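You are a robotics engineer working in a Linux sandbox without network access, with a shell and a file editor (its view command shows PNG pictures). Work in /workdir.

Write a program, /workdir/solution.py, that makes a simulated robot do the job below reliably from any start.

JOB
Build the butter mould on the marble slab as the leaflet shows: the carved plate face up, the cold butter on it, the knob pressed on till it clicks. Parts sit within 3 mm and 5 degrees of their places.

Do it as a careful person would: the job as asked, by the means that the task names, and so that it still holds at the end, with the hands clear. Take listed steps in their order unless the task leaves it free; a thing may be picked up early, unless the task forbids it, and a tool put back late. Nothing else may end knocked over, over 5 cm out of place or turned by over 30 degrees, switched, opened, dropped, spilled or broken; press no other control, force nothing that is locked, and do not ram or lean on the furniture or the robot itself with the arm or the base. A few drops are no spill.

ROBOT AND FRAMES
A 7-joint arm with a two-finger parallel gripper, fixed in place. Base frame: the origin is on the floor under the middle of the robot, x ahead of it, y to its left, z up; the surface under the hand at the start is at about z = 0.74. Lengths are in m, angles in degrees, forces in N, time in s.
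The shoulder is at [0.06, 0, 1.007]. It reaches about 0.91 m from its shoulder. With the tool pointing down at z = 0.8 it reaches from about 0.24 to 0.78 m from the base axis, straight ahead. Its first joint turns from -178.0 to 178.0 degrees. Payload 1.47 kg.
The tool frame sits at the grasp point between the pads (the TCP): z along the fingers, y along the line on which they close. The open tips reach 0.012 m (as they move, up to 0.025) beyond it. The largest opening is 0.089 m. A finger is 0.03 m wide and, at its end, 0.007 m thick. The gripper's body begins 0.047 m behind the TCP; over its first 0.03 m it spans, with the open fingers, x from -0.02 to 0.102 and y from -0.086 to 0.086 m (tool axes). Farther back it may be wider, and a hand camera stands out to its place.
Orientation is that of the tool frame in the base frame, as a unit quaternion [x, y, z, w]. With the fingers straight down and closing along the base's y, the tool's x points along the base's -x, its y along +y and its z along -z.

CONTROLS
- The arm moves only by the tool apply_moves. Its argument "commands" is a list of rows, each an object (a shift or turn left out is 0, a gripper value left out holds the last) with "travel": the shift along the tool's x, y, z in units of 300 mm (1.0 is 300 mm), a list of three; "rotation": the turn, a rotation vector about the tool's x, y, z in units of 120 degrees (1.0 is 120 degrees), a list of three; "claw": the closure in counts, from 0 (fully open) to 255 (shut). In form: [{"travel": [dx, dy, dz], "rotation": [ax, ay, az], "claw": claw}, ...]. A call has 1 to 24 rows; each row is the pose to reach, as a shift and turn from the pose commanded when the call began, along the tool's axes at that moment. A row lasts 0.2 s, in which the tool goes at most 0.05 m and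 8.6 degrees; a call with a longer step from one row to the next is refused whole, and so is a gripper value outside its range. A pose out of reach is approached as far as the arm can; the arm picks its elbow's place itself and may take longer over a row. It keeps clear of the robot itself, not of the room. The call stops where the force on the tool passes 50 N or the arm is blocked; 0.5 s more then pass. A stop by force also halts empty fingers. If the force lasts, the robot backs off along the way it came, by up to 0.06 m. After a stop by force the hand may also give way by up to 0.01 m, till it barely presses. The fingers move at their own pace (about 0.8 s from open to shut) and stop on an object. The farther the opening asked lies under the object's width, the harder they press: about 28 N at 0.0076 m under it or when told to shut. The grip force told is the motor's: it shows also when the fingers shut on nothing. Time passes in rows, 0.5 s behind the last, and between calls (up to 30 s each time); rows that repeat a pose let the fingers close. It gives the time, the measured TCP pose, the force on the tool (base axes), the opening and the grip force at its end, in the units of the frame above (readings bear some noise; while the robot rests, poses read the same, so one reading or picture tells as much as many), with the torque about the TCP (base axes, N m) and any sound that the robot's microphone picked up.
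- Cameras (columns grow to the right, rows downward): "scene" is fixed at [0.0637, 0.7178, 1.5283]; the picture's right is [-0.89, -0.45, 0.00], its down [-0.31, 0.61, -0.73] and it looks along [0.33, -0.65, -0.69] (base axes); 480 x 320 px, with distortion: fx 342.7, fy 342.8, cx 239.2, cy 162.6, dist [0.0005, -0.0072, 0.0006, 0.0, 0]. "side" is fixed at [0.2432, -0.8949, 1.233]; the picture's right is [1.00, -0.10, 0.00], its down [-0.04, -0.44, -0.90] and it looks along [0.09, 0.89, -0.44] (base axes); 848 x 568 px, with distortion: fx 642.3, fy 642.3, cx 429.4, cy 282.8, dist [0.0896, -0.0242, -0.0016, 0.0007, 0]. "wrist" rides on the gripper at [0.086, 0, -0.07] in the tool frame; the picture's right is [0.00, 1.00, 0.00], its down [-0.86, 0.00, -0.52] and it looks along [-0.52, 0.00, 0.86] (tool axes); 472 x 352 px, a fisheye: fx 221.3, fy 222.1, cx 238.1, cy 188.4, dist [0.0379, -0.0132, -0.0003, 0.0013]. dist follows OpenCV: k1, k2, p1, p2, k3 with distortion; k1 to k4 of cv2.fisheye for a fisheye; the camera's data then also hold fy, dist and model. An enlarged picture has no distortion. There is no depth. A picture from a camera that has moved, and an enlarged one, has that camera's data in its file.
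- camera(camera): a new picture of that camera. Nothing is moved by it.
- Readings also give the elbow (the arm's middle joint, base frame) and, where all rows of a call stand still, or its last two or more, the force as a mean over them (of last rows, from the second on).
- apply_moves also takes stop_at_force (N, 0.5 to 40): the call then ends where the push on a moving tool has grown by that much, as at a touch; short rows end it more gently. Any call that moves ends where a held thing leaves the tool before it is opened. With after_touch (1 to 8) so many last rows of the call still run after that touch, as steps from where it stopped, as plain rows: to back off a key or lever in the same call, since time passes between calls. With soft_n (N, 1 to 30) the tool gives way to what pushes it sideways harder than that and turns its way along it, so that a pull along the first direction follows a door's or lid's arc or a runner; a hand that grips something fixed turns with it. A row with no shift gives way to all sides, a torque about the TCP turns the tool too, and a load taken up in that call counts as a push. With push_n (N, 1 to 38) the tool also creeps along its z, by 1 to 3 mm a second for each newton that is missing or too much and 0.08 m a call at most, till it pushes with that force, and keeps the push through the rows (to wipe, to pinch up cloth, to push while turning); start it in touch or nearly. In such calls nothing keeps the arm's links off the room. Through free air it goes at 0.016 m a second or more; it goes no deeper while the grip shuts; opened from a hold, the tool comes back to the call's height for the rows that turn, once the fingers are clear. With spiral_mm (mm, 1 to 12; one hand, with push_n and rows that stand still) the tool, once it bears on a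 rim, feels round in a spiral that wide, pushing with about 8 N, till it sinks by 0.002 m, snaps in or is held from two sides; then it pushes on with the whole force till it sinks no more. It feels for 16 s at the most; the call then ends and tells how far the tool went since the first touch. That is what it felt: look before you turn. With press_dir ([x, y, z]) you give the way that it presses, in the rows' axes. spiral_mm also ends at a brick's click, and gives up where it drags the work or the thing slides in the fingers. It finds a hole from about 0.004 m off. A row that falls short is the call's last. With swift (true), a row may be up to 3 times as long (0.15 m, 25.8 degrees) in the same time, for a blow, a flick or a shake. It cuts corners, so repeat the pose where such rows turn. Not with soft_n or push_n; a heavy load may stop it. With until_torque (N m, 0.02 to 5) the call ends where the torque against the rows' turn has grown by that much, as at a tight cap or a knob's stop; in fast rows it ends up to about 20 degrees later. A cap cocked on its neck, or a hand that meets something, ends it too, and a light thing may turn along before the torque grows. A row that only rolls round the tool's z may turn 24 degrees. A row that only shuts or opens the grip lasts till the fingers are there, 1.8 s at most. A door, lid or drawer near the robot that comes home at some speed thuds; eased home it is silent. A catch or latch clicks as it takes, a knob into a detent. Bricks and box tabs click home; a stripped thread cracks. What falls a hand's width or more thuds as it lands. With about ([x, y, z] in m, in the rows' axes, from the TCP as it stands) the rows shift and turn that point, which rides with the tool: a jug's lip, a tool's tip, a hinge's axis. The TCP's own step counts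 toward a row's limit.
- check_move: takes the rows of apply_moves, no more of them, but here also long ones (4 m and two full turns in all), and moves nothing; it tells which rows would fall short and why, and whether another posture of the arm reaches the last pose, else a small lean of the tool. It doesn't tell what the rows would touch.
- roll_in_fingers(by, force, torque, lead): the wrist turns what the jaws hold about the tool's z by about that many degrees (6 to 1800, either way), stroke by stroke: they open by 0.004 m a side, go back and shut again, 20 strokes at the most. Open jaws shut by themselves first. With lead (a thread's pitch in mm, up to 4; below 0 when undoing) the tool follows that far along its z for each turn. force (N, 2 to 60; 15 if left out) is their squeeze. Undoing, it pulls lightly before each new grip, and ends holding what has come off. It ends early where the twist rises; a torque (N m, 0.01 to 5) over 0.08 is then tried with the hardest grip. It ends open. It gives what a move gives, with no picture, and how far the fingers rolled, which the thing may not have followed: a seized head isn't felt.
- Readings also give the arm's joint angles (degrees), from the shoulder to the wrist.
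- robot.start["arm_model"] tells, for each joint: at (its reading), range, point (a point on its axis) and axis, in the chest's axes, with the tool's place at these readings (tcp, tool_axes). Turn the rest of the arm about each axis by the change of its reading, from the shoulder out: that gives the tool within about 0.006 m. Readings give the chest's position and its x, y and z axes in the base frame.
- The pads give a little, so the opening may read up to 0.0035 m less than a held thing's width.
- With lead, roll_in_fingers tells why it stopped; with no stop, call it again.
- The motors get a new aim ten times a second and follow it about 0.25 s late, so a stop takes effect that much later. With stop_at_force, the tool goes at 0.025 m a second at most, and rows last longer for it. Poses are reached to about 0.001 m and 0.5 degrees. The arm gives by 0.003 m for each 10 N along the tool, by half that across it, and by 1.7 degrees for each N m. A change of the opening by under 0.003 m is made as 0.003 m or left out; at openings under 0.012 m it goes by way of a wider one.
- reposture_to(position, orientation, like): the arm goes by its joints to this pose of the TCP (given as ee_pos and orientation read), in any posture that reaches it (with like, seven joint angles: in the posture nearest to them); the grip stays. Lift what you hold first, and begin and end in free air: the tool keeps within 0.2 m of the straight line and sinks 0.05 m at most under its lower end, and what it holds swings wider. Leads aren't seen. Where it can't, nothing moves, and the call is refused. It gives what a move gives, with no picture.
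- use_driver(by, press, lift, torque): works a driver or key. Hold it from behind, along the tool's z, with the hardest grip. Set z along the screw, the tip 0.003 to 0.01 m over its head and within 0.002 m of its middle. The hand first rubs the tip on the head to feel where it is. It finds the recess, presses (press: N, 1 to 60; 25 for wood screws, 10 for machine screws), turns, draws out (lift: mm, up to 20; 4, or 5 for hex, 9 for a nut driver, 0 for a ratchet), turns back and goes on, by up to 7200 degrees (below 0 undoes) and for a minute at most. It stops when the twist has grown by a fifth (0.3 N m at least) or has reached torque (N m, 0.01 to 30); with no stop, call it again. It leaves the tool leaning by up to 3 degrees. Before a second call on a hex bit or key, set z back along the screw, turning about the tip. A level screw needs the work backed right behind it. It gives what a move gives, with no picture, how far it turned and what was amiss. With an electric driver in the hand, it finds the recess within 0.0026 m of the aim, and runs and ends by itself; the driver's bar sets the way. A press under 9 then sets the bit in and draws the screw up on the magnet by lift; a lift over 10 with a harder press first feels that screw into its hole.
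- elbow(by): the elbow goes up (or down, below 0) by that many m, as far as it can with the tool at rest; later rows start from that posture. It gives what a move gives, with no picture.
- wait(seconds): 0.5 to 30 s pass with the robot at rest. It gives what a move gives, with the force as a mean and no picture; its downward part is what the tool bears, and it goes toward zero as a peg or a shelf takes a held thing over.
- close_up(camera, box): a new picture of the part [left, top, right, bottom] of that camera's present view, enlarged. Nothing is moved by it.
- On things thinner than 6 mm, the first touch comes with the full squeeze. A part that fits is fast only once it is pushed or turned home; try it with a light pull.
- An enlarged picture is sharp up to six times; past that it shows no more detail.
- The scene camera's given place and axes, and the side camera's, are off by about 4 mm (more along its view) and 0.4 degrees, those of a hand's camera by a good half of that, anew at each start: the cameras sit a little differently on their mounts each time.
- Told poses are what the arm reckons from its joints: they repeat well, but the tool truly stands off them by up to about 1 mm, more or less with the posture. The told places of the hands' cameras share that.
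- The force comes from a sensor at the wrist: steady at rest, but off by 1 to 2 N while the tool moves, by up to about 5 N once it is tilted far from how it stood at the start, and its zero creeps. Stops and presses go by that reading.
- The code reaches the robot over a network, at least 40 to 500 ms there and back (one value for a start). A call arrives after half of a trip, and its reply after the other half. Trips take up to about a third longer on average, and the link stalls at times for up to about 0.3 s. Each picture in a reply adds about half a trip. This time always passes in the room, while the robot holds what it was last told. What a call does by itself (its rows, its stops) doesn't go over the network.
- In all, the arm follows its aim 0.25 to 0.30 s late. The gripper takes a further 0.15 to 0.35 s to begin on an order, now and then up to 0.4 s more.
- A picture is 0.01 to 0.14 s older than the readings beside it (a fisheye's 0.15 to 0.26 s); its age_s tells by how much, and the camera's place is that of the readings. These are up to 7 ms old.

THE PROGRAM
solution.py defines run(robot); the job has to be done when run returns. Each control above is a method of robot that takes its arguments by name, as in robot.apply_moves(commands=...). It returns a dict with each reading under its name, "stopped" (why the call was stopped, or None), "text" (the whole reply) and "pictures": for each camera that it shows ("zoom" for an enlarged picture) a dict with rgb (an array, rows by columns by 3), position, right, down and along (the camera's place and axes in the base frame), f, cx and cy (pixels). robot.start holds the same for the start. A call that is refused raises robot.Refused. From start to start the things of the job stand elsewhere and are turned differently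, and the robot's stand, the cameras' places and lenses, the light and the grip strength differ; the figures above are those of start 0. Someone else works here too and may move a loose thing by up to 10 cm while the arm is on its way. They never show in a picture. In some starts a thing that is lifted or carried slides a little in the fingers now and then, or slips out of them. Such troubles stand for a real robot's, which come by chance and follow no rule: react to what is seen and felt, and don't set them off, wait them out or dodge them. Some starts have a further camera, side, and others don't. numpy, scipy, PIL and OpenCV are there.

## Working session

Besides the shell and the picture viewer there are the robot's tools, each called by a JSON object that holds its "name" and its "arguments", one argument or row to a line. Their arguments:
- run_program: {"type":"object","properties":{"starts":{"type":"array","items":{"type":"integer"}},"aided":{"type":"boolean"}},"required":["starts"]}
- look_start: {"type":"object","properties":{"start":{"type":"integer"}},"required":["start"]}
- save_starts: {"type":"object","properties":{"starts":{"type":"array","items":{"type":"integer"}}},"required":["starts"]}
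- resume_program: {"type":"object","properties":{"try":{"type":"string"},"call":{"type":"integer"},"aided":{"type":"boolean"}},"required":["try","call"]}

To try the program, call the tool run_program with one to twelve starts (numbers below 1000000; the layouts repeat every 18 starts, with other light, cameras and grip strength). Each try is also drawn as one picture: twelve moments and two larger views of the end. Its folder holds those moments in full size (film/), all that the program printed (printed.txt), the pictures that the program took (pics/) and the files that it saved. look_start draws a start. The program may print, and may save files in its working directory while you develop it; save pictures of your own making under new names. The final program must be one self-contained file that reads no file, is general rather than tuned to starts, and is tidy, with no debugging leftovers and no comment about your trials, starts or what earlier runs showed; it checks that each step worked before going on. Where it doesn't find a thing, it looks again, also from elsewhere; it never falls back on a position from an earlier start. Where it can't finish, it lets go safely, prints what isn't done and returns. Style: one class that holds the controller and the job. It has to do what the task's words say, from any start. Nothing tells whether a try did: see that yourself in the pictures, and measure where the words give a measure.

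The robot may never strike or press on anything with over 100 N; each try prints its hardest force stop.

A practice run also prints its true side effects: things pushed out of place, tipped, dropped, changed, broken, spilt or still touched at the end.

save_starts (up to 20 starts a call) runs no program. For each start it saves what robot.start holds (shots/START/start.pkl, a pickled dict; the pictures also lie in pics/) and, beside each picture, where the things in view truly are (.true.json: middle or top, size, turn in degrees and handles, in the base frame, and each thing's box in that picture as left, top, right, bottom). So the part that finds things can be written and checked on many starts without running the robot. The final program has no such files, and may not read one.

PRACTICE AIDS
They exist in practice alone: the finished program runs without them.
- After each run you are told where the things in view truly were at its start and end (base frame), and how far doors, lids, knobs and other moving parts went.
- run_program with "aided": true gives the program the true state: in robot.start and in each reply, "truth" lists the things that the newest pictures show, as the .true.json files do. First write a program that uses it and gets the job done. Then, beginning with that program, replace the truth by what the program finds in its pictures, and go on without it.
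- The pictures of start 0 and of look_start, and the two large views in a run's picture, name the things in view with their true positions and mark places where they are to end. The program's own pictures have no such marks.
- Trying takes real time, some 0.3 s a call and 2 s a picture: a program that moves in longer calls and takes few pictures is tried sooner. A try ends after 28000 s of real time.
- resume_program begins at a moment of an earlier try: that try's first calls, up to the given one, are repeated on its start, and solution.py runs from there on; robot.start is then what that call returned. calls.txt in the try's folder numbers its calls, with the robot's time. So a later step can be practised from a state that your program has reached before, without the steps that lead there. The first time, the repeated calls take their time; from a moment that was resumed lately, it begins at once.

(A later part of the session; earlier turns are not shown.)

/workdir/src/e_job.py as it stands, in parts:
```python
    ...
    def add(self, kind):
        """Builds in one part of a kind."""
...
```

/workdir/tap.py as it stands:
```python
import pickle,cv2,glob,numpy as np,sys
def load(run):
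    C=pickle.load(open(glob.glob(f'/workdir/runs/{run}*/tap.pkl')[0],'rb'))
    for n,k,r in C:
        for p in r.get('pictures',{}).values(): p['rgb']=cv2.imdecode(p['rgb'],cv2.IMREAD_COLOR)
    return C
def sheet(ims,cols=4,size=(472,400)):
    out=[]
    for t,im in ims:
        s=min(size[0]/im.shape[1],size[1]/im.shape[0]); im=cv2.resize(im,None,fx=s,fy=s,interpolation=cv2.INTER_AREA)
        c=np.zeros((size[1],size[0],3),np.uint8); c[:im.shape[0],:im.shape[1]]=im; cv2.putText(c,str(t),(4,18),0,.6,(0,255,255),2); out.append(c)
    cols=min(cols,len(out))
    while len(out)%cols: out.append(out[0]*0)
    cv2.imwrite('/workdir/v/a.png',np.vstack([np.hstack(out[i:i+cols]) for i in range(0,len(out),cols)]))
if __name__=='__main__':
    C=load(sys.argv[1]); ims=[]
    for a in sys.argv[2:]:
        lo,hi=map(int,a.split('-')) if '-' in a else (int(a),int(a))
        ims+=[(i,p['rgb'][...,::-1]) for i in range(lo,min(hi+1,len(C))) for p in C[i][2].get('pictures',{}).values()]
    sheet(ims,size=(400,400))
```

```bash
cd /workdir; python3 - <<'E'
import tap
for run in ('014_start59','014_start54','013_start55'):
    C=tap.load(run); print(run)
    for i,(n,k,r) in enumerate(C):
        if 'ee_pos' in r and i:
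            t=[t for t in r.get('truth',[]) if 'cold' in t['name']]
            if t and abs(t[0]['centre'][0]-r['ee_pos'][0])+abs(t[0]['centre'][1]-r['ee_pos'][1])<0.09 and r['width']<.048 and r['width']>.04:
                print(i,r['t'],r['ee_pos'][2],r['contact_force'],r['width'],r['finger_force'],t[0]['centre'],t[0]['size'],t[0]['tilt'],[l for l in r['text'].split('\n')[13:] if 'stopped' not in l])
s=set()
import glob
for d in glob.glob('runs/01[34]_*'):
    for n,k,r in tap.load(d[5:]):
        for l in r.get('text','').split('\n'):
            if l.split(':')[0] not in ('t','ee_pos','orientation','contact_force','wrist_torque','width','finger_force','joint angles','elbow','chest position','chest axes') and 'joints allow' not in l: s.add(''.join(c for c in l if not c.isdigit())[:150])
print('\n'.join(sorted(s))); print(r.keys())
E
```

```text
014_start59
101 220.1 0.77 [0.0, 0.2, 0.6] 0.0448 4.7 [0.352, -0.453, 0.761] [0.099, 0.047, 0.042] 0 []
102 222.2 0.79 [0.1, -0.1, -1.7] 0.0448 5.0 [0.352, -0.453, 0.781] [0.099, 0.047, 0.042] 0 []
103 224.3 0.8597 [0.1, -0.1, -1.8] 0.0448 4.3 [0.352, -0.453, 0.851] [0.099, 0.047, 0.042] 0 []
104 227.0 0.8603 [0.0, 0.1, -1.6] 0.0448 4.5 [0.377, -0.398, 0.851] [0.099, 0.047, 0.042] 0 []
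105 229.7 0.8599 [0.2, 0.2, -1.6] 0.0448 4.5 [0.351, -0.453, 0.851] [0.099, 0.047, 0.042] 0 []
106 231.7 0.79 [0.0, 0.2, -1.7] 0.0448 4.4 [0.352, -0.453, 0.781] [0.099, 0.047, 0.042] 0 []
107 233.6 0.7705 [0.3, 0.2, -1.9] 0.0448 4.4 [0.352, -0.453, 0.762] [0.099, 0.047, 0.042] 0 []
206 452.9 0.7697 [0.0, 0.3, 0.1] 0.0448 1.0 [0.351, -0.453, 0.761] [0.099, 0.047, 0.042] 0 []
207 454.9 0.7897 [0.5, 0.4, -1.7] 0.0448 1.0 [0.351, -0.453, 0.768] [0.099, 0.047, 0.042] 1 []
208 457.0 0.8599 [0.1, 0.6, 0.2] 0.0445 0.1 [0.348, -0.454, 0.761] [0.099, 0.047, 0.042] 0 []
209 459.7 0.8599 [0.2, 0.4, 0.3] 0.0445 0.0 [0.348, -0.454, 0.761] [0.099, 0.047, 0.042] 0 []
210 462.4 0.8593 [0.1, 0.5, 0.1] 0.0445 0.0 [0.348, -0.454, 0.761] [0.099, 0.047, 0.042] 0 []
211 465.2 0.7974 [-1.0, 0.8, 12.8] 0.0456 6.2 [0.351, -0.456, 0.76] [0.099, 0.047, 0.042] 0 []
212 468.0 0.7693 [0.1, 1.2, 4.4] 0.0471 0.5 [0.346, -0.454, 0.759] [0.099, 0.047, 0.042] 0 []
213 470.8 0.7699 [0.5, 1.2, 4.5] 0.0467 0.9 [0.346, -0.454, 0.759] [0.099, 0.047, 0.042] 0 []
014_start54
116 228.5 0.7732 [0.0, -0.3, 0.6] 0.0451 2.9 [0.342, -0.405, 0.766] [0.099, 0.047, 0.042] 4 []
117 230.2 0.7929 [0.2, 0.1, -2.2] 0.0451 2.8 [0.342, -0.404, 0.785] [0.099, 0.047, 0.042] 4 []
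118 232.1 0.8625 [0.0, -0.1, -1.9] 0.0451 3.0 [0.341, -0.405, 0.855] [0.099, 0.047, 0.042] 4 []
119 234.5 0.8631 [-0.2, -0.2, -2.0] 0.0451 3.0 [0.361, -0.352, 0.856] [0.099, 0.047, 0.042] 4 []
120 237.0 0.8629 [0.1, 0.3, -1.7] 0.0451 3.0 [0.341, -0.405, 0.856] [0.099, 0.047, 0.042] 4 []
121 238.9 0.7929 [0.0, 0.0, -1.6] 0.0451 3.2 [0.341, -0.404, 0.785] [0.099, 0.047, 0.042] 4 []
122 240.6 0.7739 [-0.4, 0.0, -1.6] 0.0451 3.1 [0.341, -0.404, 0.767] [0.099, 0.047, 0.042] 4 []
230 459.1 0.7736 [-0.6, 0.1, 0.1] 0.0455 3.3 [0.342, -0.405, 0.766] [0.099, 0.047, 0.042] 5 []
231 461.0 0.7931 [-0.2, 0.2, -1.9] 0.0451 3.2 [0.342, -0.405, 0.785] [0.099, 0.047, 0.042] 5 []
232 462.9 0.8633 [-0.4, -0.1, -1.7] 0.0451 4.0 [0.342, -0.405, 0.856] [0.099, 0.047, 0.042] 5 []
233 465.4 0.863 [-0.3, -0.1, -1.6] 0.0451 2.9 [0.361, -0.352, 0.855] [0.099, 0.047, 0.042] 5 []
234 467.8 0.8637 [-0.2, 0.0, -2.0] 0.0451 3.6 [0.342, -0.406, 0.856] [0.099, 0.047, 0.042] 5 []
235 469.7 0.7943 [-0.2, -0.1, -1.8] 0.0451 3.1 [0.342, -0.406, 0.786] [0.099, 0.047, 0.042] 5 []
236 471.4 0.7742 [-0.2, -0.1, -1.8] 0.0451 2.7 [0.342, -0.406, 0.766] [0.099, 0.047, 0.042] 5 []
013_start55
24 46.6 0.7837 [-0.5, -0.8, 0.0] 0.0451 3.0 [0.553, 0.098, 0.767] [0.099, 0.047, 0.042] 0 []
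25 48.4 0.8038 [-0.3, -0.2, -1.8] 0.0451 3.3 [0.554, 0.098, 0.783] [0.099, 0.047, 0.042] 0 []
26 50.2 0.874 [-0.5, 0.0, -1.6] 0.0451 3.2 [0.553, 0.098, 0.853] [0.099, 0.047, 0.042] 0 []
27 52.6 0.8735 [-0.4, 0.5, -1.5] 0.0451 2.9 [0.512, 0.137, 0.853] [0.099, 0.047, 0.042] 0 []
28 55.0 0.8738 [-0.2, 0.3, -1.5] 0.0451 3.6 [0.553, 0.098, 0.853] [0.099, 0.047, 0.042] 0 []
29 56.8 0.8034 [-0.5, 0.1, -1.5] 0.0451 3.1 [0.554, 0.098, 0.783] [0.099, 0.047, 0.042] 0 []
30 58.4 0.7872 [-1.4, -0.2, 3.6] 0.0455 4.2 [0.554, 0.098, 0.767] [0.099, 0.047, 0.042] 0 []
heard: thud
mean force: [-., -., -.]
mean force: [-., -., .]
mean force: [-., ., -.]
mean force: [-., ., .]
mean force: [., -., -.]
mean force: [., -., .]
mean force: [., ., -.]
mean force: [., ., .]
out of reach, approached as far as the arm can: row 
stopped in row : the force on the tool changed by as much as was asked; the commanded pose now lies on the row's line, as far along as the tool got
stopped in row : the held thing left the tool; the commanded pose is now the measured one
taken
dict_keys(['stopped', 'text', 't', 'ee_pos', 'orientation', 'contact_force', 'mean force', 'wrist_torque', 'width', 'finger_force', 'joint angles', 'elbow', "joints allow a turn about the tool's z of", 'chest position', 'chest axes', 'truth', 'pictures'])
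```

```bash
cd /workdir && ls && wc -l src/* && cat build.py && cat src/a_head.py src/b_geom.py
```

```text
base.py
build.py
calls.py
data.py
exp1.py
exp2.py
meas.py
o1.txt
o2.txt
off.py
pics
runs
shots
solution.py
src
start0
t1.py
t2.py
t3.py
t4.py
t5.py
t6.py
t7.py
t8.py
tap.py
truth.pkl
v
   85 src/a_head.py
  224 src/b_geom.py
  341 src/c_vision.py
  238 src/d_arm.py
  264 src/e_job.py
   38 src/z_dev.py
 1190 total
import glob,sys,re
src=''.join(open(f).read() for f in sorted(glob.glob('/workdir/src/[a-y]_*.py')))
if 'final' in sys.argv: src=''.join(l for l in src.splitlines(True) if '#DBG' not in l)
else: src+=open('/workdir/src/z_dev.py').read()
compile(src,'s','exec'); open('/workdir/solution.py','w').write(src); print(len(src.splitlines()),'lines')
"""Builds the butter mould on the marble slab in the order of the leaflet.

All things are found in the pictures of the hand camera by fitting edge models to them.
A pose is a 4 x 4 matrix. A thing's frame has its origin in the middle of its underside,
z up, x along its length and y across it, the way in which the fingers close on it.
"""
import itertools
from types import SimpleNamespace

import cv2
import numpy as np
from scipy.spatial.transform import Rotation

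MM = 0.001
DEG = np.pi / 180
TABLE_Z = 0.74
SURVEY_Z = 1.15
FARTHEST = 0.95  # things are sought up to this far from the shoulder's axis

# Length, width and height of each thing's body, in mm.
SIZE = {"slab": (260, 160, 24), "side": (182, 18, 66), "end": (60, 14, 66),
        "staple": (88, 14, 25), "plate": (102, 50, 12), "butter": (99, 47, 42),
        "block": (102, 50, 24), "knob": (34, 34, 34), "rest": (100, 48, 22),
        "tile": (130, 80, 6), "leaflet": (420, 193, 265)}
LOOSE = {"side": 2, "butter": 1, "block": 1, "end": 2, "plate": 1, "rest": 1, "tile": 1,
         "staple": 2, "knob": 1}
ORDER = ("plate", "butter", "side", "side", "end", "end", "staple", "staple", "block", "knob")
# Colour of each top face against the counter's: log red/green, log green/blue, log green.
COLOUR = {"slab": (0.19, -0.15, 0.4), "side": (0.35, 0.13, 0.2), "end": (0.39, 0.17, 0.13),
          "staple": (0.43, 0.45, -0.05), "plate": (0.55, 0.2, -0.65), "butter": (0.22, 0.22, 0.5),
          "block": (0.4, 0.2, 0.08), "knob": (0.53, 0.25, -0.5), "rest": (0.58, 0.27, -0.5),
          "tile": (-0.17, -0.39, -0.15), "leaflet": (0.19, -0.12, 0.45)}
GLARE = (0.17, 0.0, 0.65)

# The mould's measures, in mm.
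PIN_X, PIN_Y, PIN_HEIGHT = 78.0, 35.0, 18.0
HOLE_X, HOLE_RADIUS = 78.2, 3.7
GROOVE_X, GROOVE_WIDTH, GROOVE_DEPTH = 59.2, 15.4, 5.1
STAPLE_LEG = 16.0
STUD_HEIGHT = 9.0
LEAFLET_RUN = 150.0

# For each part, in mm: the height of the fingertips over its underside, how far off its middle it
# may be taken, and the heights over its seat of the first look and of its first possible touch.
TIPS = {"plate": 2, "butter": 14, "side": 56, "end": 56, "staple": 17, "block": 13.5, "knob": 15}
OFF_MIDDLE = {"plate": 28, "butter": 16, "side": 30, "end": 7, "staple": 20, "block": 24, "knob": 0}
HOVER = {"plate": 30, "butter": 25, "side": 70, "end": 80, "staple": 30, "block": 34, "knob": 24}
ENTRY = {"plate": 0, "butter": 0, "side": 54, "end": 66, "staple": 16, "block": 12, "knob": 9}
# The parts that a part fits into.
MATES = {"end": ("side",), "staple": ("side",), "block": ("side", "end"), "knob": ("block",)}

FULL_OPENING = 0.0889
TRAVEL_Z = TABLE_Z + 0.085  # nothing that stands loose on the counter is this high

STEPS = 12  # samples to each side of an edge
MOUNT_SPREAD = (3 * MM,) * 3 + (0.3 * DEG,) * 3
MIN_RATING, SURE_RATING = 0.3, 0.6


Unfinished = RuntimeError


class ButterMould:
    """The controller and the job."""

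    def __init__(self, robot):
        self.robot = robot
        self.models = {kind: self.build_model(kind) for kind in SIZE}
        self.hand_skins = {}
        self.trials = np.vstack([np.zeros(6), np.random.default_rng(0).uniform(-1, 1, (1500, 6))])
        self.counter_colour = np.array([105, 122, 98], np.float32)
        self.mount_fix = np.eye(4)
        self.reply = self.tool = self.opening = None
        self.read(robot.start)
        self.aim = self.tool
        self.chest = np.array(robot.start["chest position"])
        self.shoulder = self.chest + robot.start["arm_model"]["point"][0]
        self.lens = robot.start["pictures"]["wrist"]
        self.mount = np.linalg.inv(self.tool) @ self.make_view(self.lens).told
        self.counter = None  # its outline
        self.mould = None  # the slab with the built parts
        self.built = []  # parts with their seats in the slab's frame
        self.things = []  # everything else on the counter
        self.held = None  # a part with its pose in the tool frame

    # ------------------------------------------------------------------ poses

    @staticmethod
    def pose(shift=(0, 0, 0), turn=(0, 0, 0)):
        """A pose from a shift (m) and a rotation vector (rad)."""
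        pose = np.eye(4)
        pose[:3, :3] = cv2.Rodrigues(np.array(turn, float))[0]
        pose[:3, 3] = shift
        return pose

    @staticmethod
    def between(start, end):
        """The shift and rotation vector from one pose to another, in the axes of the first."""
        step = np.linalg.inv(start) @ end
        return np.r_[step[:3, 3], Rotation.from_matrix(step[:3, :3]).as_rotvec()]

    @staticmethod
    def apply(pose, points):
        return np.asarray(points) @ pose[:3, :3].T + pose[:3, 3]

    @staticmethod
    def unit(vectors):
        return vectors / (np.linalg.norm(vectors, axis=-1, keepdims=True) + 1e-12)

    @staticmethod
    def yaw(pose):
        return np.arctan2(-pose[0, 1], pose[1, 1])

    @staticmethod
    def lean(pose):
        return np.arccos(np.clip(pose[2, 2], -1, 1))

    @staticmethod
    def wrapped(angle):
        return (angle + np.pi) % (2 * np.pi) - np.pi

    @staticmethod
    def raised(pose, height):
        pose = pose.copy()
        pose[2, 3] += height
        return pose

    def hand_pose(self, position, yaw, tilt=0.0):
        """Fingers down, the camera's side towards yaw, the tips swung that way by tilt."""
        return (self.pose(position, (0, 0, yaw)) @ self.pose(turn=(np.pi, 0, 0))
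                @ self.pose(turn=(0, tilt, 0)))

    # ------------------------------------------------------------------ models
    # An edge sample is a row: the point on the axis of the edge's rounding, the tangent, the
    # normals of its two faces, the rounding's radius, and its weights as outline and as crease.

    def edge(self, start, end, first, second, radius=0.0, crease=1.0, spacing=4.0):
        start, end, first, second = (np.array(v, float) for v in (start, end, first, second))
        length = np.linalg.norm(end - start)
        count = max(2, int(round(length / spacing)))
        margin = min(radius + 0.5, 0.25 * length)
        tangent = (end - start) / length
        along = margin + (np.arange(count) + 0.5) / count * (length - 2 * margin)
        inset = radius * (first + second) / (1 + first @ second)
        return [[*(start + s * tangent - inset), *tangent, *first, *second, radius, 1.0, crease]
                for s in along]

    def prism(self, outline, bottom, top, radius, crease=1.0, spacing=4.0):
        """The edges of an upright prism with an anticlockwise outline."""
        rows = []
        for before, start, end in zip(np.roll(outline, 1, 0), outline, np.roll(outline, -1, 0)):
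            incoming, outgoing = self.unit(start - before), self.unit(end - start)
            outward = (outgoing[1], -outgoing[0], 0)
            rows += self.edge((*start, top), (*end, top), outward, (0, 0, 1), radius, crease, spacing)
            rows += self.edge((*start, bottom), (*end, bottom), outward, (0, 0, -1), radius,
                              crease, 2 * spacing)
            if incoming[0] * outgoing[1] - incoming[1] * outgoing[0] > 0:
                rows += self.edge((*start, bottom), (*start, top), (incoming[1], -incoming[0], 0),
                                  outward, radius, 0.5 * crease, 1.5 * spacing)
        return rows

    def ring(self, centre, ring_radius, first, second, radius=0.0, crease=1.0, count=12):
        """A level circular edge; its faces' normals are given as slopes in degrees."""
        rows = []
        for angle in (np.arange(count) + 0.5) * 2 * np.pi / count:
            out = np.array([np.cos(angle), np.sin(angle), 0])
            normals = [out * np.cos(s * DEG) + (0, 0, np.sin(s * DEG)) for s in (first, second)]
            rows.append([*(centre + ring_radius * out), -out[1], out[0], 0, *normals[0],
                         *normals[1], radius, 1.0, crease])
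        return rows

    def shaft(self, x, y, bottom, top, radius, count=5):
        """The outline of an upright cylinder."""
        return [[x, y, z, 0, 0, 1, a, 0, 0, 0, b, 0, radius, 1.0, 0.0]
                for a, b in itertools.product((-1, 1), repeat=2)
                for z in bottom + (np.arange(count) + 0.5) / count * (top - bottom)]

    def pin(self, x, y, bottom, height, radius):
        shoulder = bottom + height - 2.0
        return (self.shaft(x, y, bottom, shoulder, radius, int(height / 2))
                + self.ring((x, y, bottom), radius, -90, 0)
                + self.ring((x, y, shoulder), radius, 0, 37, crease=0.0)
                + self.ring((x, y, bottom + height), radius - 1.5, 37, 90, crease=0.0))

    def build_model(self, kind):
        """Edge samples, boxes (lowest and highest corner) that fill the thing and its bulk."""
        length, width, height = SIZE[kind]
        x, y = length / 2, width / 2
        outline = np.array([(-x, -y), (x, -y), (x, y), (-x, y)])
        boxes = [((-x, -y, 0), (x, y, height))]
        bulk = list(boxes)
        if kind == "side":
            near, far = GROOVE_X - GROOVE_WIDTH / 2, GROOVE_X + GROOVE_WIDTH / 2
            floor = GROOVE_DEPTH - y
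            notches = [point for a, b in ((-far, -near), (near, far))
                       for point in ((a, -y), (a, floor), (b, floor), (b, -y))]
            rows = self.prism(np.vstack([outline[:1], notches, outline[1:]]), 0, height, 0.0)
            for hole in (-HOLE_X, HOLE_X):
                rows += self.ring((hole, 0, height), HOLE_RADIUS, 90, 90)
            boxes = [((-x, floor, 0), (x, y, height))]
            boxes += [((a, -y, 0), (b, y, height)) for a, b in ((-x, -far), (-near, near), (far, x))]
        elif kind == "slab":
            rows = self.prism(outline, 0, height, 2.5, 0.2, 10.0)
            for a, b in itertools.product((-PIN_X, PIN_X), (-PIN_Y, PIN_Y)):
                rows += self.pin(a, b, height, PIN_HEIGHT, 3.0)
                bulk.append(((a - 3, b - 3, 0), (a + 3, b + 3, height + PIN_HEIGHT)))
        elif kind == "staple":
            rows = self.prism(outline, STAPLE_LEG, height, 1.0, 0.3, 2.5)
            boxes = [((-x, -y, STAPLE_LEG), (x, y, height))]
            for leg in (-PIN_Y, PIN_Y):
                rows += self.shaft(leg, 0, 2, STAPLE_LEG, 3.0)
                boxes.append(((leg - 2, -2, 0), (leg + 2, 2, STAPLE_LEG)))
        elif kind == "knob":
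            rows = (self.ring((0, 0, 28), 11, 0, 90, 6.0, 0.0, 36)
                    + self.ring((0, 0, 23), 12, -90, 0, 5.0, 0.0, 36)
                    + self.shaft(0, 0, 23, 28, 17.0, 3) + self.shaft(0, 0, 0, 11, 11.0)
                    + self.ring((0, 0, 0), 11, -90, 0, count=16))
            boxes = [((-7, -7, 0), (7, 7, 33)), ((-14, -8, 19), (14, 8, 32)),
                     ((-8, -14, 19), (8, 14, 32))]
        elif kind == "leaflet":
            corners = np.array([(-x, -y, 5), (x, -y, 5), (x, LEAFLET_RUN - y, height),
                                (-x, LEAFLET_RUN - y, height)])
            face = self.unit(np.array([0, 5 - height, LEAFLET_RUN]))
            rows = [row for a, b in zip(corners, np.roll(corners, -1, 0))
                    for row in self.edge(a, b, face, face, spacing=12.0)]
            boxes = [((-x, LEAFLET_RUN * k / 16 - y, 0), (x, y, height * k / 16)) for k in range(1, 16)]
            bulk = [((-x - 5, LEAFLET_RUN * (k - 1.5) / 16 - y, 0), (x + 5, y, 5 + height * k / 16))
                    for k in range(1, 17)]
        else:
            radius, crease = {"butter": (2.0, 0.3), "rest": (2.0, 0.3)}.get(kind, (0.4, 1.0))
            rows = self.prism(outline, 0, height, radius, crease, 3.0)
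            if kind == "block":
                rows += self.pin(0, 0, height, STUD_HEIGHT, 3.5)
                bulk.append(((-3.5, -3.5, 0), (3.5, 3.5, height + STUD_HEIGHT)))
        rows = np.array(rows, float)
        return SimpleNamespace(
            points=rows[:, :3] * MM, tangents=rows[:, 3:6], first=rows[:, 6:9], second=rows[:, 9:12],
            radii=rows[:, 12] * MM, outline=rows[:, 13], crease=rows[:, 14],
            boxes=np.array(boxes, float) * MM, bulk=np.array(bulk, float) * MM,
            size=np.array(SIZE[kind]) * MM)

    def build_mould(self):
        """One model of the slab with the parts on it, in the slab's frame."""
        members = [(self.models["slab"], np.eye(4))]
        members += [(self.models[part.kind], part.seat) for part in self.built]
        mould = SimpleNamespace(size=self.models["slab"].size)
        mould.points = np.vstack([self.apply(seat, model.points) for model, seat in members])
        for name in ("tangents", "first", "second"):
            setattr(mould, name, np.vstack([getattr(model, name) @ seat[:3, :3].T for model, seat in members]))
        for name in ("radii", "outline", "crease"):
            setattr(mould, name, np.concatenate([getattr(model, name) for model, _ in members]))
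        for name in ("boxes", "bulk"):
            setattr(mould, name, np.vstack([np.sort(self.apply(seat, getattr(model, name)), axis=1)
                                            for model, seat in members]))
        self.models["mould"] = mould

    @staticmethod
    def tip_depth(opening):
        """How far the fingertips reach beyond the TCP; the fingers swing on 55 mm links."""
        return np.sqrt(0.055 ** 2 - (opening / 2 - 0.009) ** 2) - 0.0298

    def hand_boxes(self, opening):
        """Boxes in the tool frame that hold the fingers and the gripper's body."""
        tip, half = self.tip_depth(opening) / MM, opening / 2 / MM
        finger = [((-15.5, half, tip - 14), (15.5, half + 8, tip)),
                  ((-16, half, tip - 30), (16, half + 11, tip - 14)),
                  ((-16, half, tip - 42), (16, half + 18, tip - 30)),
                  ((-17, half, tip - 56), (17, half + 33, tip - 42)),
                  ((-20, min(half, 10), -100), (20, max(half + 42, 62), tip - 56))]
        mirrored = [((a[0], -b[1], a[2]), (b[0], -a[1], b[2])) for a, b in finger]
        return np.array(finger + mirrored + [((-38, -55, -150), (38, 55, -47))]) * MM

    @staticmethod
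    def skin(boxes, spacing):
        """Points on the faces of boxes."""
        points = []
        for low, high in boxes:
            axes = [np.linspace(a, b, 2 + int((b - a) / spacing)) for a, b in zip(low, high)]
            grid = np.stack(np.meshgrid(*axes), axis=-1).reshape(-1, 3)
            points.append(grid[(np.isclose(grid, low) | np.isclose(grid, high)).any(1)])
        return np.vstack(points)

    def hand_points(self, opening):
        """Points in the tool frame on the fingers, and points on the rest of the hand."""
        key = round(opening / MM)
        if key not in self.hand_skins:
            boxes = self.hand_boxes(key * MM)
            body = np.array([((-20, -50, -77), (104, 50, -47)), ((-42, -62, -150), (108, 62, -77)),
                             ((-60, -60, -320), (60, 60, -150))]) * MM
            self.hand_skins[key] = (self.skin(boxes[[0, 1, 2, 3, 5, 6, 7, 8]], 6 * MM),
                                    np.vstack([self.skin([*boxes[[4, 9]], body[0]], 13 * MM),
                                               self.skin(body[1:], 30 * MM)]))
        return self.hand_skins[key]

    def gap(self, points, things):
        """The least distance from points in the base frame to things; below 0 inside one."""
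        least = 0.1
        for thing in things:
            boxes = self.models[thing.kind].bulk
            local = self.apply(np.linalg.inv(thing.pose), points)
            local = local[((local > boxes[:, 0].min(0) - least) & (local < boxes[:, 1].max(0) + least)).all(1)]
            if len(local):
                beyond = np.maximum(boxes[:, 0] - local[:, None], local[:, None] - boxes[:, 1])
                distance = np.linalg.norm(np.maximum(beyond, 0), axis=-1) + np.minimum(beyond.max(-1), 0)
                least = min(least, distance.min())
                if least <= 0:
                    break
        return least
```

```bash
cd /workdir && cat src/c_vision.py
```

```text
    # ------------------------------------------------------------------ pictures

    def make_view(self, picture):
        """A picture with its camera, the hand as it stood, and colours against the counter's."""
        rgb = picture["rgb"].astype(np.float32)
        sample = rgb[::3, ::3].reshape(-1, 3)
        green = sample[(sample[:, 1] > 1.05 * sample[:, 0]) & (sample[:, 1] > 1.06 * sample[:, 2])
                       & (sample[:, 1] > 40)]
        if len(green) > 0.15 * len(sample) and "dist" in picture:
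            self.counter_colour = np.median(green, axis=0)
        told = np.eye(4)
        axes = np.array([picture[name] for name in ("right", "down", "along")]).T
        told[:3, :3] = Rotation.from_matrix(axes).as_matrix()
        told[:3, 3] = picture["position"]
        red, green, blue = cv2.split(np.log((rgb + 4) / (self.counter_colour + 4)).astype(np.float32))
        colours = cv2.merge([red - green, green - blue, green])
        red, green, blue = cv2.split(np.log(rgb / self.counter_colour + 0.5).astype(np.float32))
        features = cv2.merge([2.5 * (red - green), 1.5 * (green - blue), (red + green + blue) / 3])
        return SimpleNamespace(picture=picture, told=told, tool=self.tool, opening=self.opening,
                               colours=colours, features=features)

    def camera_pose(self, view):
        return view.told @ self.mount_fix

    @staticmethod
    def pixels(lens, points):
        """Pixels of points that are given in the camera's frame."""
        off_axis = np.hypot(points[..., 0], points[..., 1]) + 1e-12
        angle = np.arctan2(off_axis, points[..., 2])
        if lens.get("model") == "fisheye":
            radius = angle * np.polyval([*lens["dist"][::-1], 1], angle ** 2)
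        else:
            radius = np.tan(np.minimum(angle, 1.5))
        scale = radius / off_axis
        return np.stack([lens["cx"] + lens["f"] * scale * points[..., 0],
                         lens["cy"] + lens.get("fy", lens["f"]) * scale * points[..., 1]], axis=-1)

    def project(self, view, points):
        """Pixels of points in the base frame, and which of them lie in the picture."""
        local = self.apply(np.linalg.inv(self.camera_pose(view)), points)
        pixels = self.pixels(view.picture, local)
        rows, columns = view.features.shape[:2]
        inside = ((self.unit(local)[..., 2] > 0.5) & (pixels > 2).all(-1)
                  & (pixels < (columns - 3, rows - 3)).all(-1))
        return pixels.astype(np.float32), inside

    def hidden(self, points, eye, pose, boxes, grow):
        """Which points lie behind the boxes of a thing, seen from the eye."""
        inverse = np.linalg.inv(pose)
        eye = self.apply(inverse, eye)
        rays = (self.apply(inverse, points) - eye)[:, None] + 1e-12
        low, high = (boxes[:, 0] - grow - eye) / rays, (boxes[:, 1] + grow - eye) / rays
        enter, leave = np.minimum(low, high).max(-1), np.maximum(low, high).min(-1)
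        return ((enter < leave) & (leave > 0) & (enter < 0.995)).any(-1)

    def in_sight(self, view, points, others):
        """Which points neither the hand nor the other things cover."""
        eye = self.camera_pose(view)[:3, 3]
        seen = ~self.hidden(points, eye, view.tool, self.hand_boxes(view.opening), 1.5 * MM)
        for other in others:
            seen &= ~self.hidden(points, eye, other.pose, self.models[other.kind].boxes, 0.0)
        return seen

    # ------------------------------------------------------------------ fitting

    def edge_profiles(self, kind, pose, view, others, reach):
        """The edge strength across each visible edge sample, within reach (m) of it.

        Also gives how a shift and turn of the thing, and of the camera on its mount,
        move each sample across its edge, and the size of a pixel there.
        """
        model, camera = self.models[kind], self.camera_pose(view)
        to_eye = self.unit(self.apply(np.linalg.inv(pose), camera[:3, 3]) - model.points)
        facing = np.stack([(model.first * to_eye).sum(1), (model.second * to_eye).sum(1)])
        both = facing.min(0) > 0
        middle = self.unit(model.first + model.second)
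        grazing = self.unit(np.cross(model.tangents, to_eye))
        grazing *= np.sign((grazing * middle).sum(1))[:, None]
        local = model.points + model.radii[:, None] * np.where(both[:, None], middle, grazing)
        weights = np.where(both, model.crease, model.outline) * (facing.max(0) > 0)
        weights *= np.abs((model.tangents * to_eye).sum(1)) < 0.985
        points = self.apply(pose, local)
        keep = np.flatnonzero((weights > 0) & self.project(view, points)[1])
        keep = keep[self.in_sight(view, points[keep], others)
                    & ~self.hidden(points[keep], camera[:3, 3], pose, model.boxes, -1.0 * MM)]
        if len(keep) == 0:
            return None
        local, relative = local[keep], np.linalg.inv(camera) @ pose
        seen = self.apply(relative, local)
        pixels = self.pixels(view.picture, seen)
        slope = np.stack([self.pixels(view.picture, seen + 1e-5 * axis) - pixels
                          for axis in np.eye(3)], axis=-1) / 1e-5
        along = self.unit(np.einsum("nij,nj->ni", slope, model.tangents[keep] @ relative[:3, :3].T))
        across = along[:, ::-1] * (1, -1)
        normal = np.einsum("ni,nij->nj", across, slope)
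        pixel = 1 / np.linalg.norm(normal, axis=1)
        normal = self.unit(normal)
        own = normal @ relative[:3, :3]
        jacobian = np.hstack([own, np.cross(local, own), -normal, -np.cross(seen, normal)])

        offsets = np.arange(-STEPS - 1, STEPS + 2) * reach / STEPS
        blur = max(0.6, 0.8 * reach / STEPS / np.median(pixel))
        image = cv2.GaussianBlur(view.features, (0, 0), blur)
        line = pixels[:, None] + across[:, None] * (offsets / pixel[:, None])[..., None]
        profile = sum(cv2.remap(image, (line + tap * along[:, None]).astype(np.float32), None,
                                cv2.INTER_CUBIC, borderMode=cv2.BORDER_REPLICATE)
                      for tap in (-1.5, 0, 1.5)) / 3
        gradient = np.linalg.norm(profile[:, 2:] - profile[:, :-2], axis=-1)
        contrast = gradient * (pixel * np.hypot(blur, 0.8) * 1.25 * STEPS / reach)[:, None]
        return contrast, jacobian, weights[keep], pixel

    def gather(self, kind, pose, views, others, reach):
        found = [self.edge_profiles(kind, pose, view, others, reach) for view in views]
        found = [f for f in found if f is not None]
        return [np.concatenate(column) for column in zip(*found)] if found else None

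    @staticmethod
    def nearest_edges(contrast, reach, width):
        """The offset (m) and strength of the best edge of each profile, nearer ones preferred."""
        left, centre, right = contrast[:, :-2], contrast[:, 1:-1], contrast[:, 2:]
        steps = np.arange(-STEPS + 1, STEPS)
        strength = np.where((centre >= left) & (centre > right), centre / (centre + 0.15), 0)
        best = (strength * np.exp(-0.5 * (steps * reach / STEPS / width[:, None]) ** 2)).argmax(1)
        rows = np.arange(len(best))
        left, centre, right = left[rows, best], centre[rows, best], right[rows, best]
        fraction = np.clip(0.5 * (right - left) / (2 * centre - left - right + 1e-9), -0.5, 0.5)
        return (steps[best] + fraction) * reach / STEPS, strength[rows, best]

    def fit(self, kind, guess, views, spread, others=(), reach=5 * MM, fit_mount=False):
        """The pose near a guess that best explains the edges in the views.

        spread tells how far the guess may be off, along and about its axes (mm and degrees).
        The result's support is the share of the visible edges that the pictures show.
        """
        spread = np.array(spread) * np.repeat([MM, DEG], 3)
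        lever = self.models[kind].size[[2, 0, 0]] / 2
        limit = np.minimum(2 * spread, np.r_[[reach] * 3, 0.8 * reach / lever])
        pose, result = guess, SimpleNamespace(kind=kind, pose=guess, support=0.0, samples=0)
        found = self.gather(kind, pose, views, others, 1.5 * reach)
        if found is None:
            return result
        contrast, jacobian, weights, pixel = found
        some = np.arange(0, len(weights), 1 + len(weights) // 500)
        merit = weights[some, None] * contrast[some] / (contrast[some] + 0.15)
        step = np.zeros(6)
        for scale in (1.0, 0.4, 0.15):
            trials = step + self.trials * limit * scale
            columns = np.rint(trials @ jacobian[some, :6].T * STEPS / (1.5 * reach)).astype(int)
            score = merit[np.arange(len(some)), np.clip(columns + STEPS, 0, 2 * STEPS)].mean(1)
            step = trials[(score - 0.004 * ((trials / spread) ** 2).sum(1)).argmax()]
        pose = pose @ self.pose(step[:3], step[3:])

        grain = max(np.median(pixel), 0.15 * MM)
        for window in (max(0.3 * reach, 2 * grain), max(0.15 * reach, 1.5 * grain),
                       1.5 * grain, 1.5 * grain):
            found = self.gather(kind, pose, views, others, 3 * window)
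            if found is None:
                return result
            contrast, jacobian, weights, pixel = found
            width = window * np.maximum(pixel, 0.15 * MM) / grain
            offsets, strength = self.nearest_edges(contrast, 3 * window, width)
            free = 12 if fit_mount else 6
            prior = np.r_[spread, MOUNT_SPREAD][:free] ** -2.0
            away = np.r_[self.between(guess, pose), self.between(np.eye(4), self.mount_fix)][:free]
            jacobian, step = jacobian[:, :free], np.zeros(free)
            for _ in range(4):
                misses = (offsets - jacobian @ step) / (0.6 * width)
                trust = weights * strength ** 2 / (1 + misses ** 2) ** 2 / (2 * pixel + 0.3 * MM) ** 2
                step = np.linalg.solve(jacobian.T * trust @ jacobian + np.diag(prior),
                                       jacobian.T @ (trust * offsets) - prior * away)
            pose = pose @ self.pose(step[:3], step[3:6])
            if fit_mount:
                self.mount_fix = self.mount_fix @ self.pose(step[6:9], step[9:])
        misses = (offsets - jacobian @ step) / (0.6 * pixel + 0.35 * MM)
        shown = np.clip((strength - 0.2) / 0.3, 0, 1) * np.exp(-0.5 * misses ** 2)
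        result.pose, result.samples = pose, len(weights)
        result.support = float(weights @ shown / (weights.sum() + 5))
        return result

    # ------------------------------------------------------------------ finding things

    @staticmethod
    def likeness(colours, kind):
        """How well colours suit a thing's top face, from 0 to 1. Brass may also glare."""
        def near(colour, tolerance):
            return np.exp(-0.5 * (((colours - colour) / tolerance) ** 2).sum(-1))
        if kind == "staple":
            return np.maximum(near(COLOUR[kind], (0.12, 0.25, 0.5)), near(GLARE, (0.08, 0.25, 0.2)))
        return near(COLOUR[kind], (0.11, 0.14, 0.33))

    def evidence(self, views, grid, judge):
        """The mean over the views of a judgement of the colour at each point of a grid."""
        total, seen = np.zeros(grid.shape[:2]), np.zeros(grid.shape[:2])
        coarse = grid[::4, ::4]
        for view in views:
            pixels, inside = self.project(view, grid)
            free = self.in_sight(view, coarse.reshape(-1, 3), ()).reshape(coarse.shape[:2])
            inside &= np.kron(free, np.ones((4, 4), bool))[:grid.shape[0], :grid.shape[1]]
            total += inside * judge(cv2.remap(view.colours, pixels, None, cv2.INTER_LINEAR))
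            seen += inside
        return (total / (seen + 0.2)).astype(np.float32)

    @staticmethod
    def grid(low, high, cell, height):
        xs, ys = np.arange(low[0], high[0], cell), np.arange(low[1], high[1], cell)
        return np.stack([*np.meshgrid(xs, ys), np.full((len(ys), len(xs)), TABLE_Z + height)], -1)

    def find_counter(self, views):
        """The outline of the counter's green top, as far as the views show it."""
        grid = self.grid((-1.1, -1.1), (1.1, 1.1), 0.01, 0.0)
        green = self.evidence(views, grid, lambda c: (np.abs(c) < (0.09, 0.14, 0.7)).all(-1)) > 0.45
        _, labels, stats, _ = cv2.connectedComponentsWithStats(
            cv2.morphologyEx(green.astype(np.uint8), cv2.MORPH_OPEN, np.ones((3, 3), np.uint8)))
        if len(stats) < 2:
            raise Unfinished("the counter is not in view")
        points = grid[labels == 1 + stats[1:, cv2.CC_STAT_AREA].argmax()][:, :2]
        return cv2.convexHull(points.astype(np.float32))[:, 0]

    def on_counter(self, points, margin=0.0):
        sides = self.unit(np.roll(self.counter, -1, 0) - self.counter)
        inward = sides[:, ::-1] * (-1, 1)
        return (points[..., :2] @ inward.T - (self.counter * inward).sum(1)).min(-1) > margin

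    def candidates(self, kind, views, low, high, count, known):
        """Poses between two corners on the counter where the views show a fitting top face."""
        length, width, height = self.models[kind].size
        cell = 4 * MM if length > 0.2 else 2 * MM
        if kind == "leaflet":
            width, height = 0.03, 0.02
        grid = self.grid(low, high, cell, height)
        evidence = self.evidence(views, grid, lambda colours: self.likeness(colours, kind))
        free = self.on_counter(grid)
        for other in known:
            if other.kind != "tile":
                local = np.abs(self.apply(np.linalg.inv(other.pose), grid))
                free &= (local[..., :2] > self.models[other.kind].size[:2] / 2).any(-1)
        evidence *= free & (np.linalg.norm(grid[..., :2] - self.shoulder[:2], axis=-1) < FARTHEST)

        border = 4 * cell
        half = int((np.hypot(length, width) / 2 + 2 * border) / cell)
        across, up = np.meshgrid(*[np.arange(-half, half + 1) * cell] * 2)
        yaws = np.arange(0, 360 if kind == "leaflet" else 180, 4 if length > 0.15 else 6) * DEG
        scores = []
        for yaw in yaws[:1] if kind == "knob" else yaws:
            x, y = across * np.cos(yaw) + up * np.sin(yaw), up * np.cos(yaw) - across * np.sin(yaw)
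            outside = np.maximum(np.abs(x) - length / 2, np.abs(y) - width / 2)
            if kind == "knob":
                outside = np.hypot(x, y) - length / 2
            face, rim = outside < 0, (outside > 0) & (outside < border)
            if kind == "leaflet":
                rim &= y < width / 2
            ends = rim & (np.abs(x) > length / 2) & (np.abs(y) < width / 2)
            kernel = face / face.sum() - 0.6 * rim / rim.sum() - 0.3 * ends / max(ends.sum(), 1)
            scores.append(cv2.filter2D(evidence, -1, kernel.astype(np.float32),
                                       borderType=cv2.BORDER_CONSTANT))
        best, best_yaw = np.max(scores, axis=0), yaws[np.argmax(scores, axis=0)]
        poses = []
        while len(poses) < count and best.max() > 0.08:
            row, column = np.unravel_index(best.argmax(), best.shape)
            pose = self.pose((*grid[row, column, :2], TABLE_Z), (0, 0, best_yaw[row, column]))
            local = self.apply(np.linalg.inv(pose), grid)
            best[(np.abs(local[..., 0]) < length / 2 + cell) & (np.abs(local[..., 1]) < width / 2 + 3 * cell)] = 0
            if kind == "leaflet":
                pose = pose @ self.pose((0, (self.models[kind].size[1] - width) / 2, 0))
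            poses.append(pose)
        return poses

    def face_colours(self, thing, views, others):
        """The colours at spots on a thing's top face: views by spots by channels."""
        size = self.models[thing.kind].size
        spots = np.array([(x, y, 1) for x in np.linspace(-0.33, 0.33, 15)
                          for y in np.linspace(-0.22, 0.22, 7)]) * size
        if thing.kind == "leaflet":
            spots = np.array([(x, -0.5 + z * LEAFLET_RUN * MM / size[1], z + 0.02) for x in np.linspace(-0.48, 0.48, 15)
                              for z in np.linspace(0.02, 0.1, 7)]) * size
        spots, colours = self.apply(thing.pose, spots), []
        for view in views:
            pixels, inside = self.project(view, spots)
            inside &= self.in_sight(view, spots, others)
            if inside.mean() > 0.5:
                seen = cv2.remap(view.colours, pixels[None], None, cv2.INTER_LINEAR)[0]
                colours.append(np.where(inside[:, None], seen, np.nan))
        return np.array(colours).reshape(-1, len(spots), 3)

    def rate(self, thing, views, others):
        """How surely a fitted thing is there, by its edges, its colour and the plate's carving."""
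        colours = self.face_colours(thing, views, others)
        if len(colours) == 0:
            return 0.0
        suits = np.percentile(np.nanmean(self.likeness(colours, thing.kind), axis=1), 70)
        rating = thing.support * min(1.0, suits / 0.45)
        if thing.kind in ("plate", "rest"):
            lightness = colours[..., 2].reshape(len(colours), 15, 7)
            carved = np.nanmean(np.abs(np.diff(lightness, axis=1))) > 0.08
            rating *= 1.0 if carved == (thing.kind == "plate") else 0.4
        return rating

    def fit_loose(self, kind, guess, views, others=(), reach=5 * MM):
        """Fits a thing that stands on the counter, or partly on another thing."""
        spread = (10, 10, 4, 6, 6, 8) if kind in ("butter", "staple") else (10, 10, 1.5, 0.3, 0.3, 8)
        if kind == "knob":
            spread = (10, 10, 1.0, 0.3, 0.3, 0.1)
        guesses = [guess, guess @ self.pose(turn=(0, 0, np.pi))] if kind == "side" else [guess]
        fits = [self.fit(kind, g, views, spread, others, reach) for g in guesses]
        thing = max(fits, key=lambda f: f.support)
        thing.rating = self.rate(thing, views, others)
        return thing

    def overlap(self, thing, other):
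        """Whether two things would take up the same room."""
        for a, b in ((thing, other), (other, thing)):
            points = np.array(list(itertools.product((-0.35, -0.17, 0, 0.17, 0.35), (-0.2, 0, 0.2), (0.5, 0.8))))
            if a.kind != "leaflet":
                local = self.apply(np.linalg.inv(b.pose) @ a.pose, points * self.models[a.kind].size)
                boxes = self.models[b.kind].boxes
                if ((local[:, None] > boxes[:, 0]) & (local[:, None] < boxes[:, 1])).all(-1).any():
                    return True
        return False

    def detect(self, wanted, views, low, high, known=()):
        """The best-rated things of the wanted kinds and numbers between two corners."""
        def choose(least):
            chosen = []
            for thing in sorted(fits, key=lambda f: -f.rating):
                if (thing.rating > least
                        and sum(c.kind == thing.kind for c in chosen) < wanted[thing.kind]
                        and not any(self.overlap(thing, other) for other in [*chosen, *known])):
                    chosen.append(thing)
            return chosen

        fits = []
        for kind, count in wanted.items():
            sure = [*known, *choose(SURE_RATING if kind != "staple" else MIN_RATING)]
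            reach = 12 * MM if kind == "leaflet" else 5 * MM
            for guess in self.candidates(kind, views, low, high, count + 2, sure):
                apart = [other for other in sure if other.kind != "tile"]
                thing = self.fit_loose(kind, guess, views, apart, reach)
                fits.append(self.fit_loose(kind, thing.pose, views, apart, 0.6 * reach))
        self.all_fits = fits  #DBG
        return choose(MIN_RATING)
```

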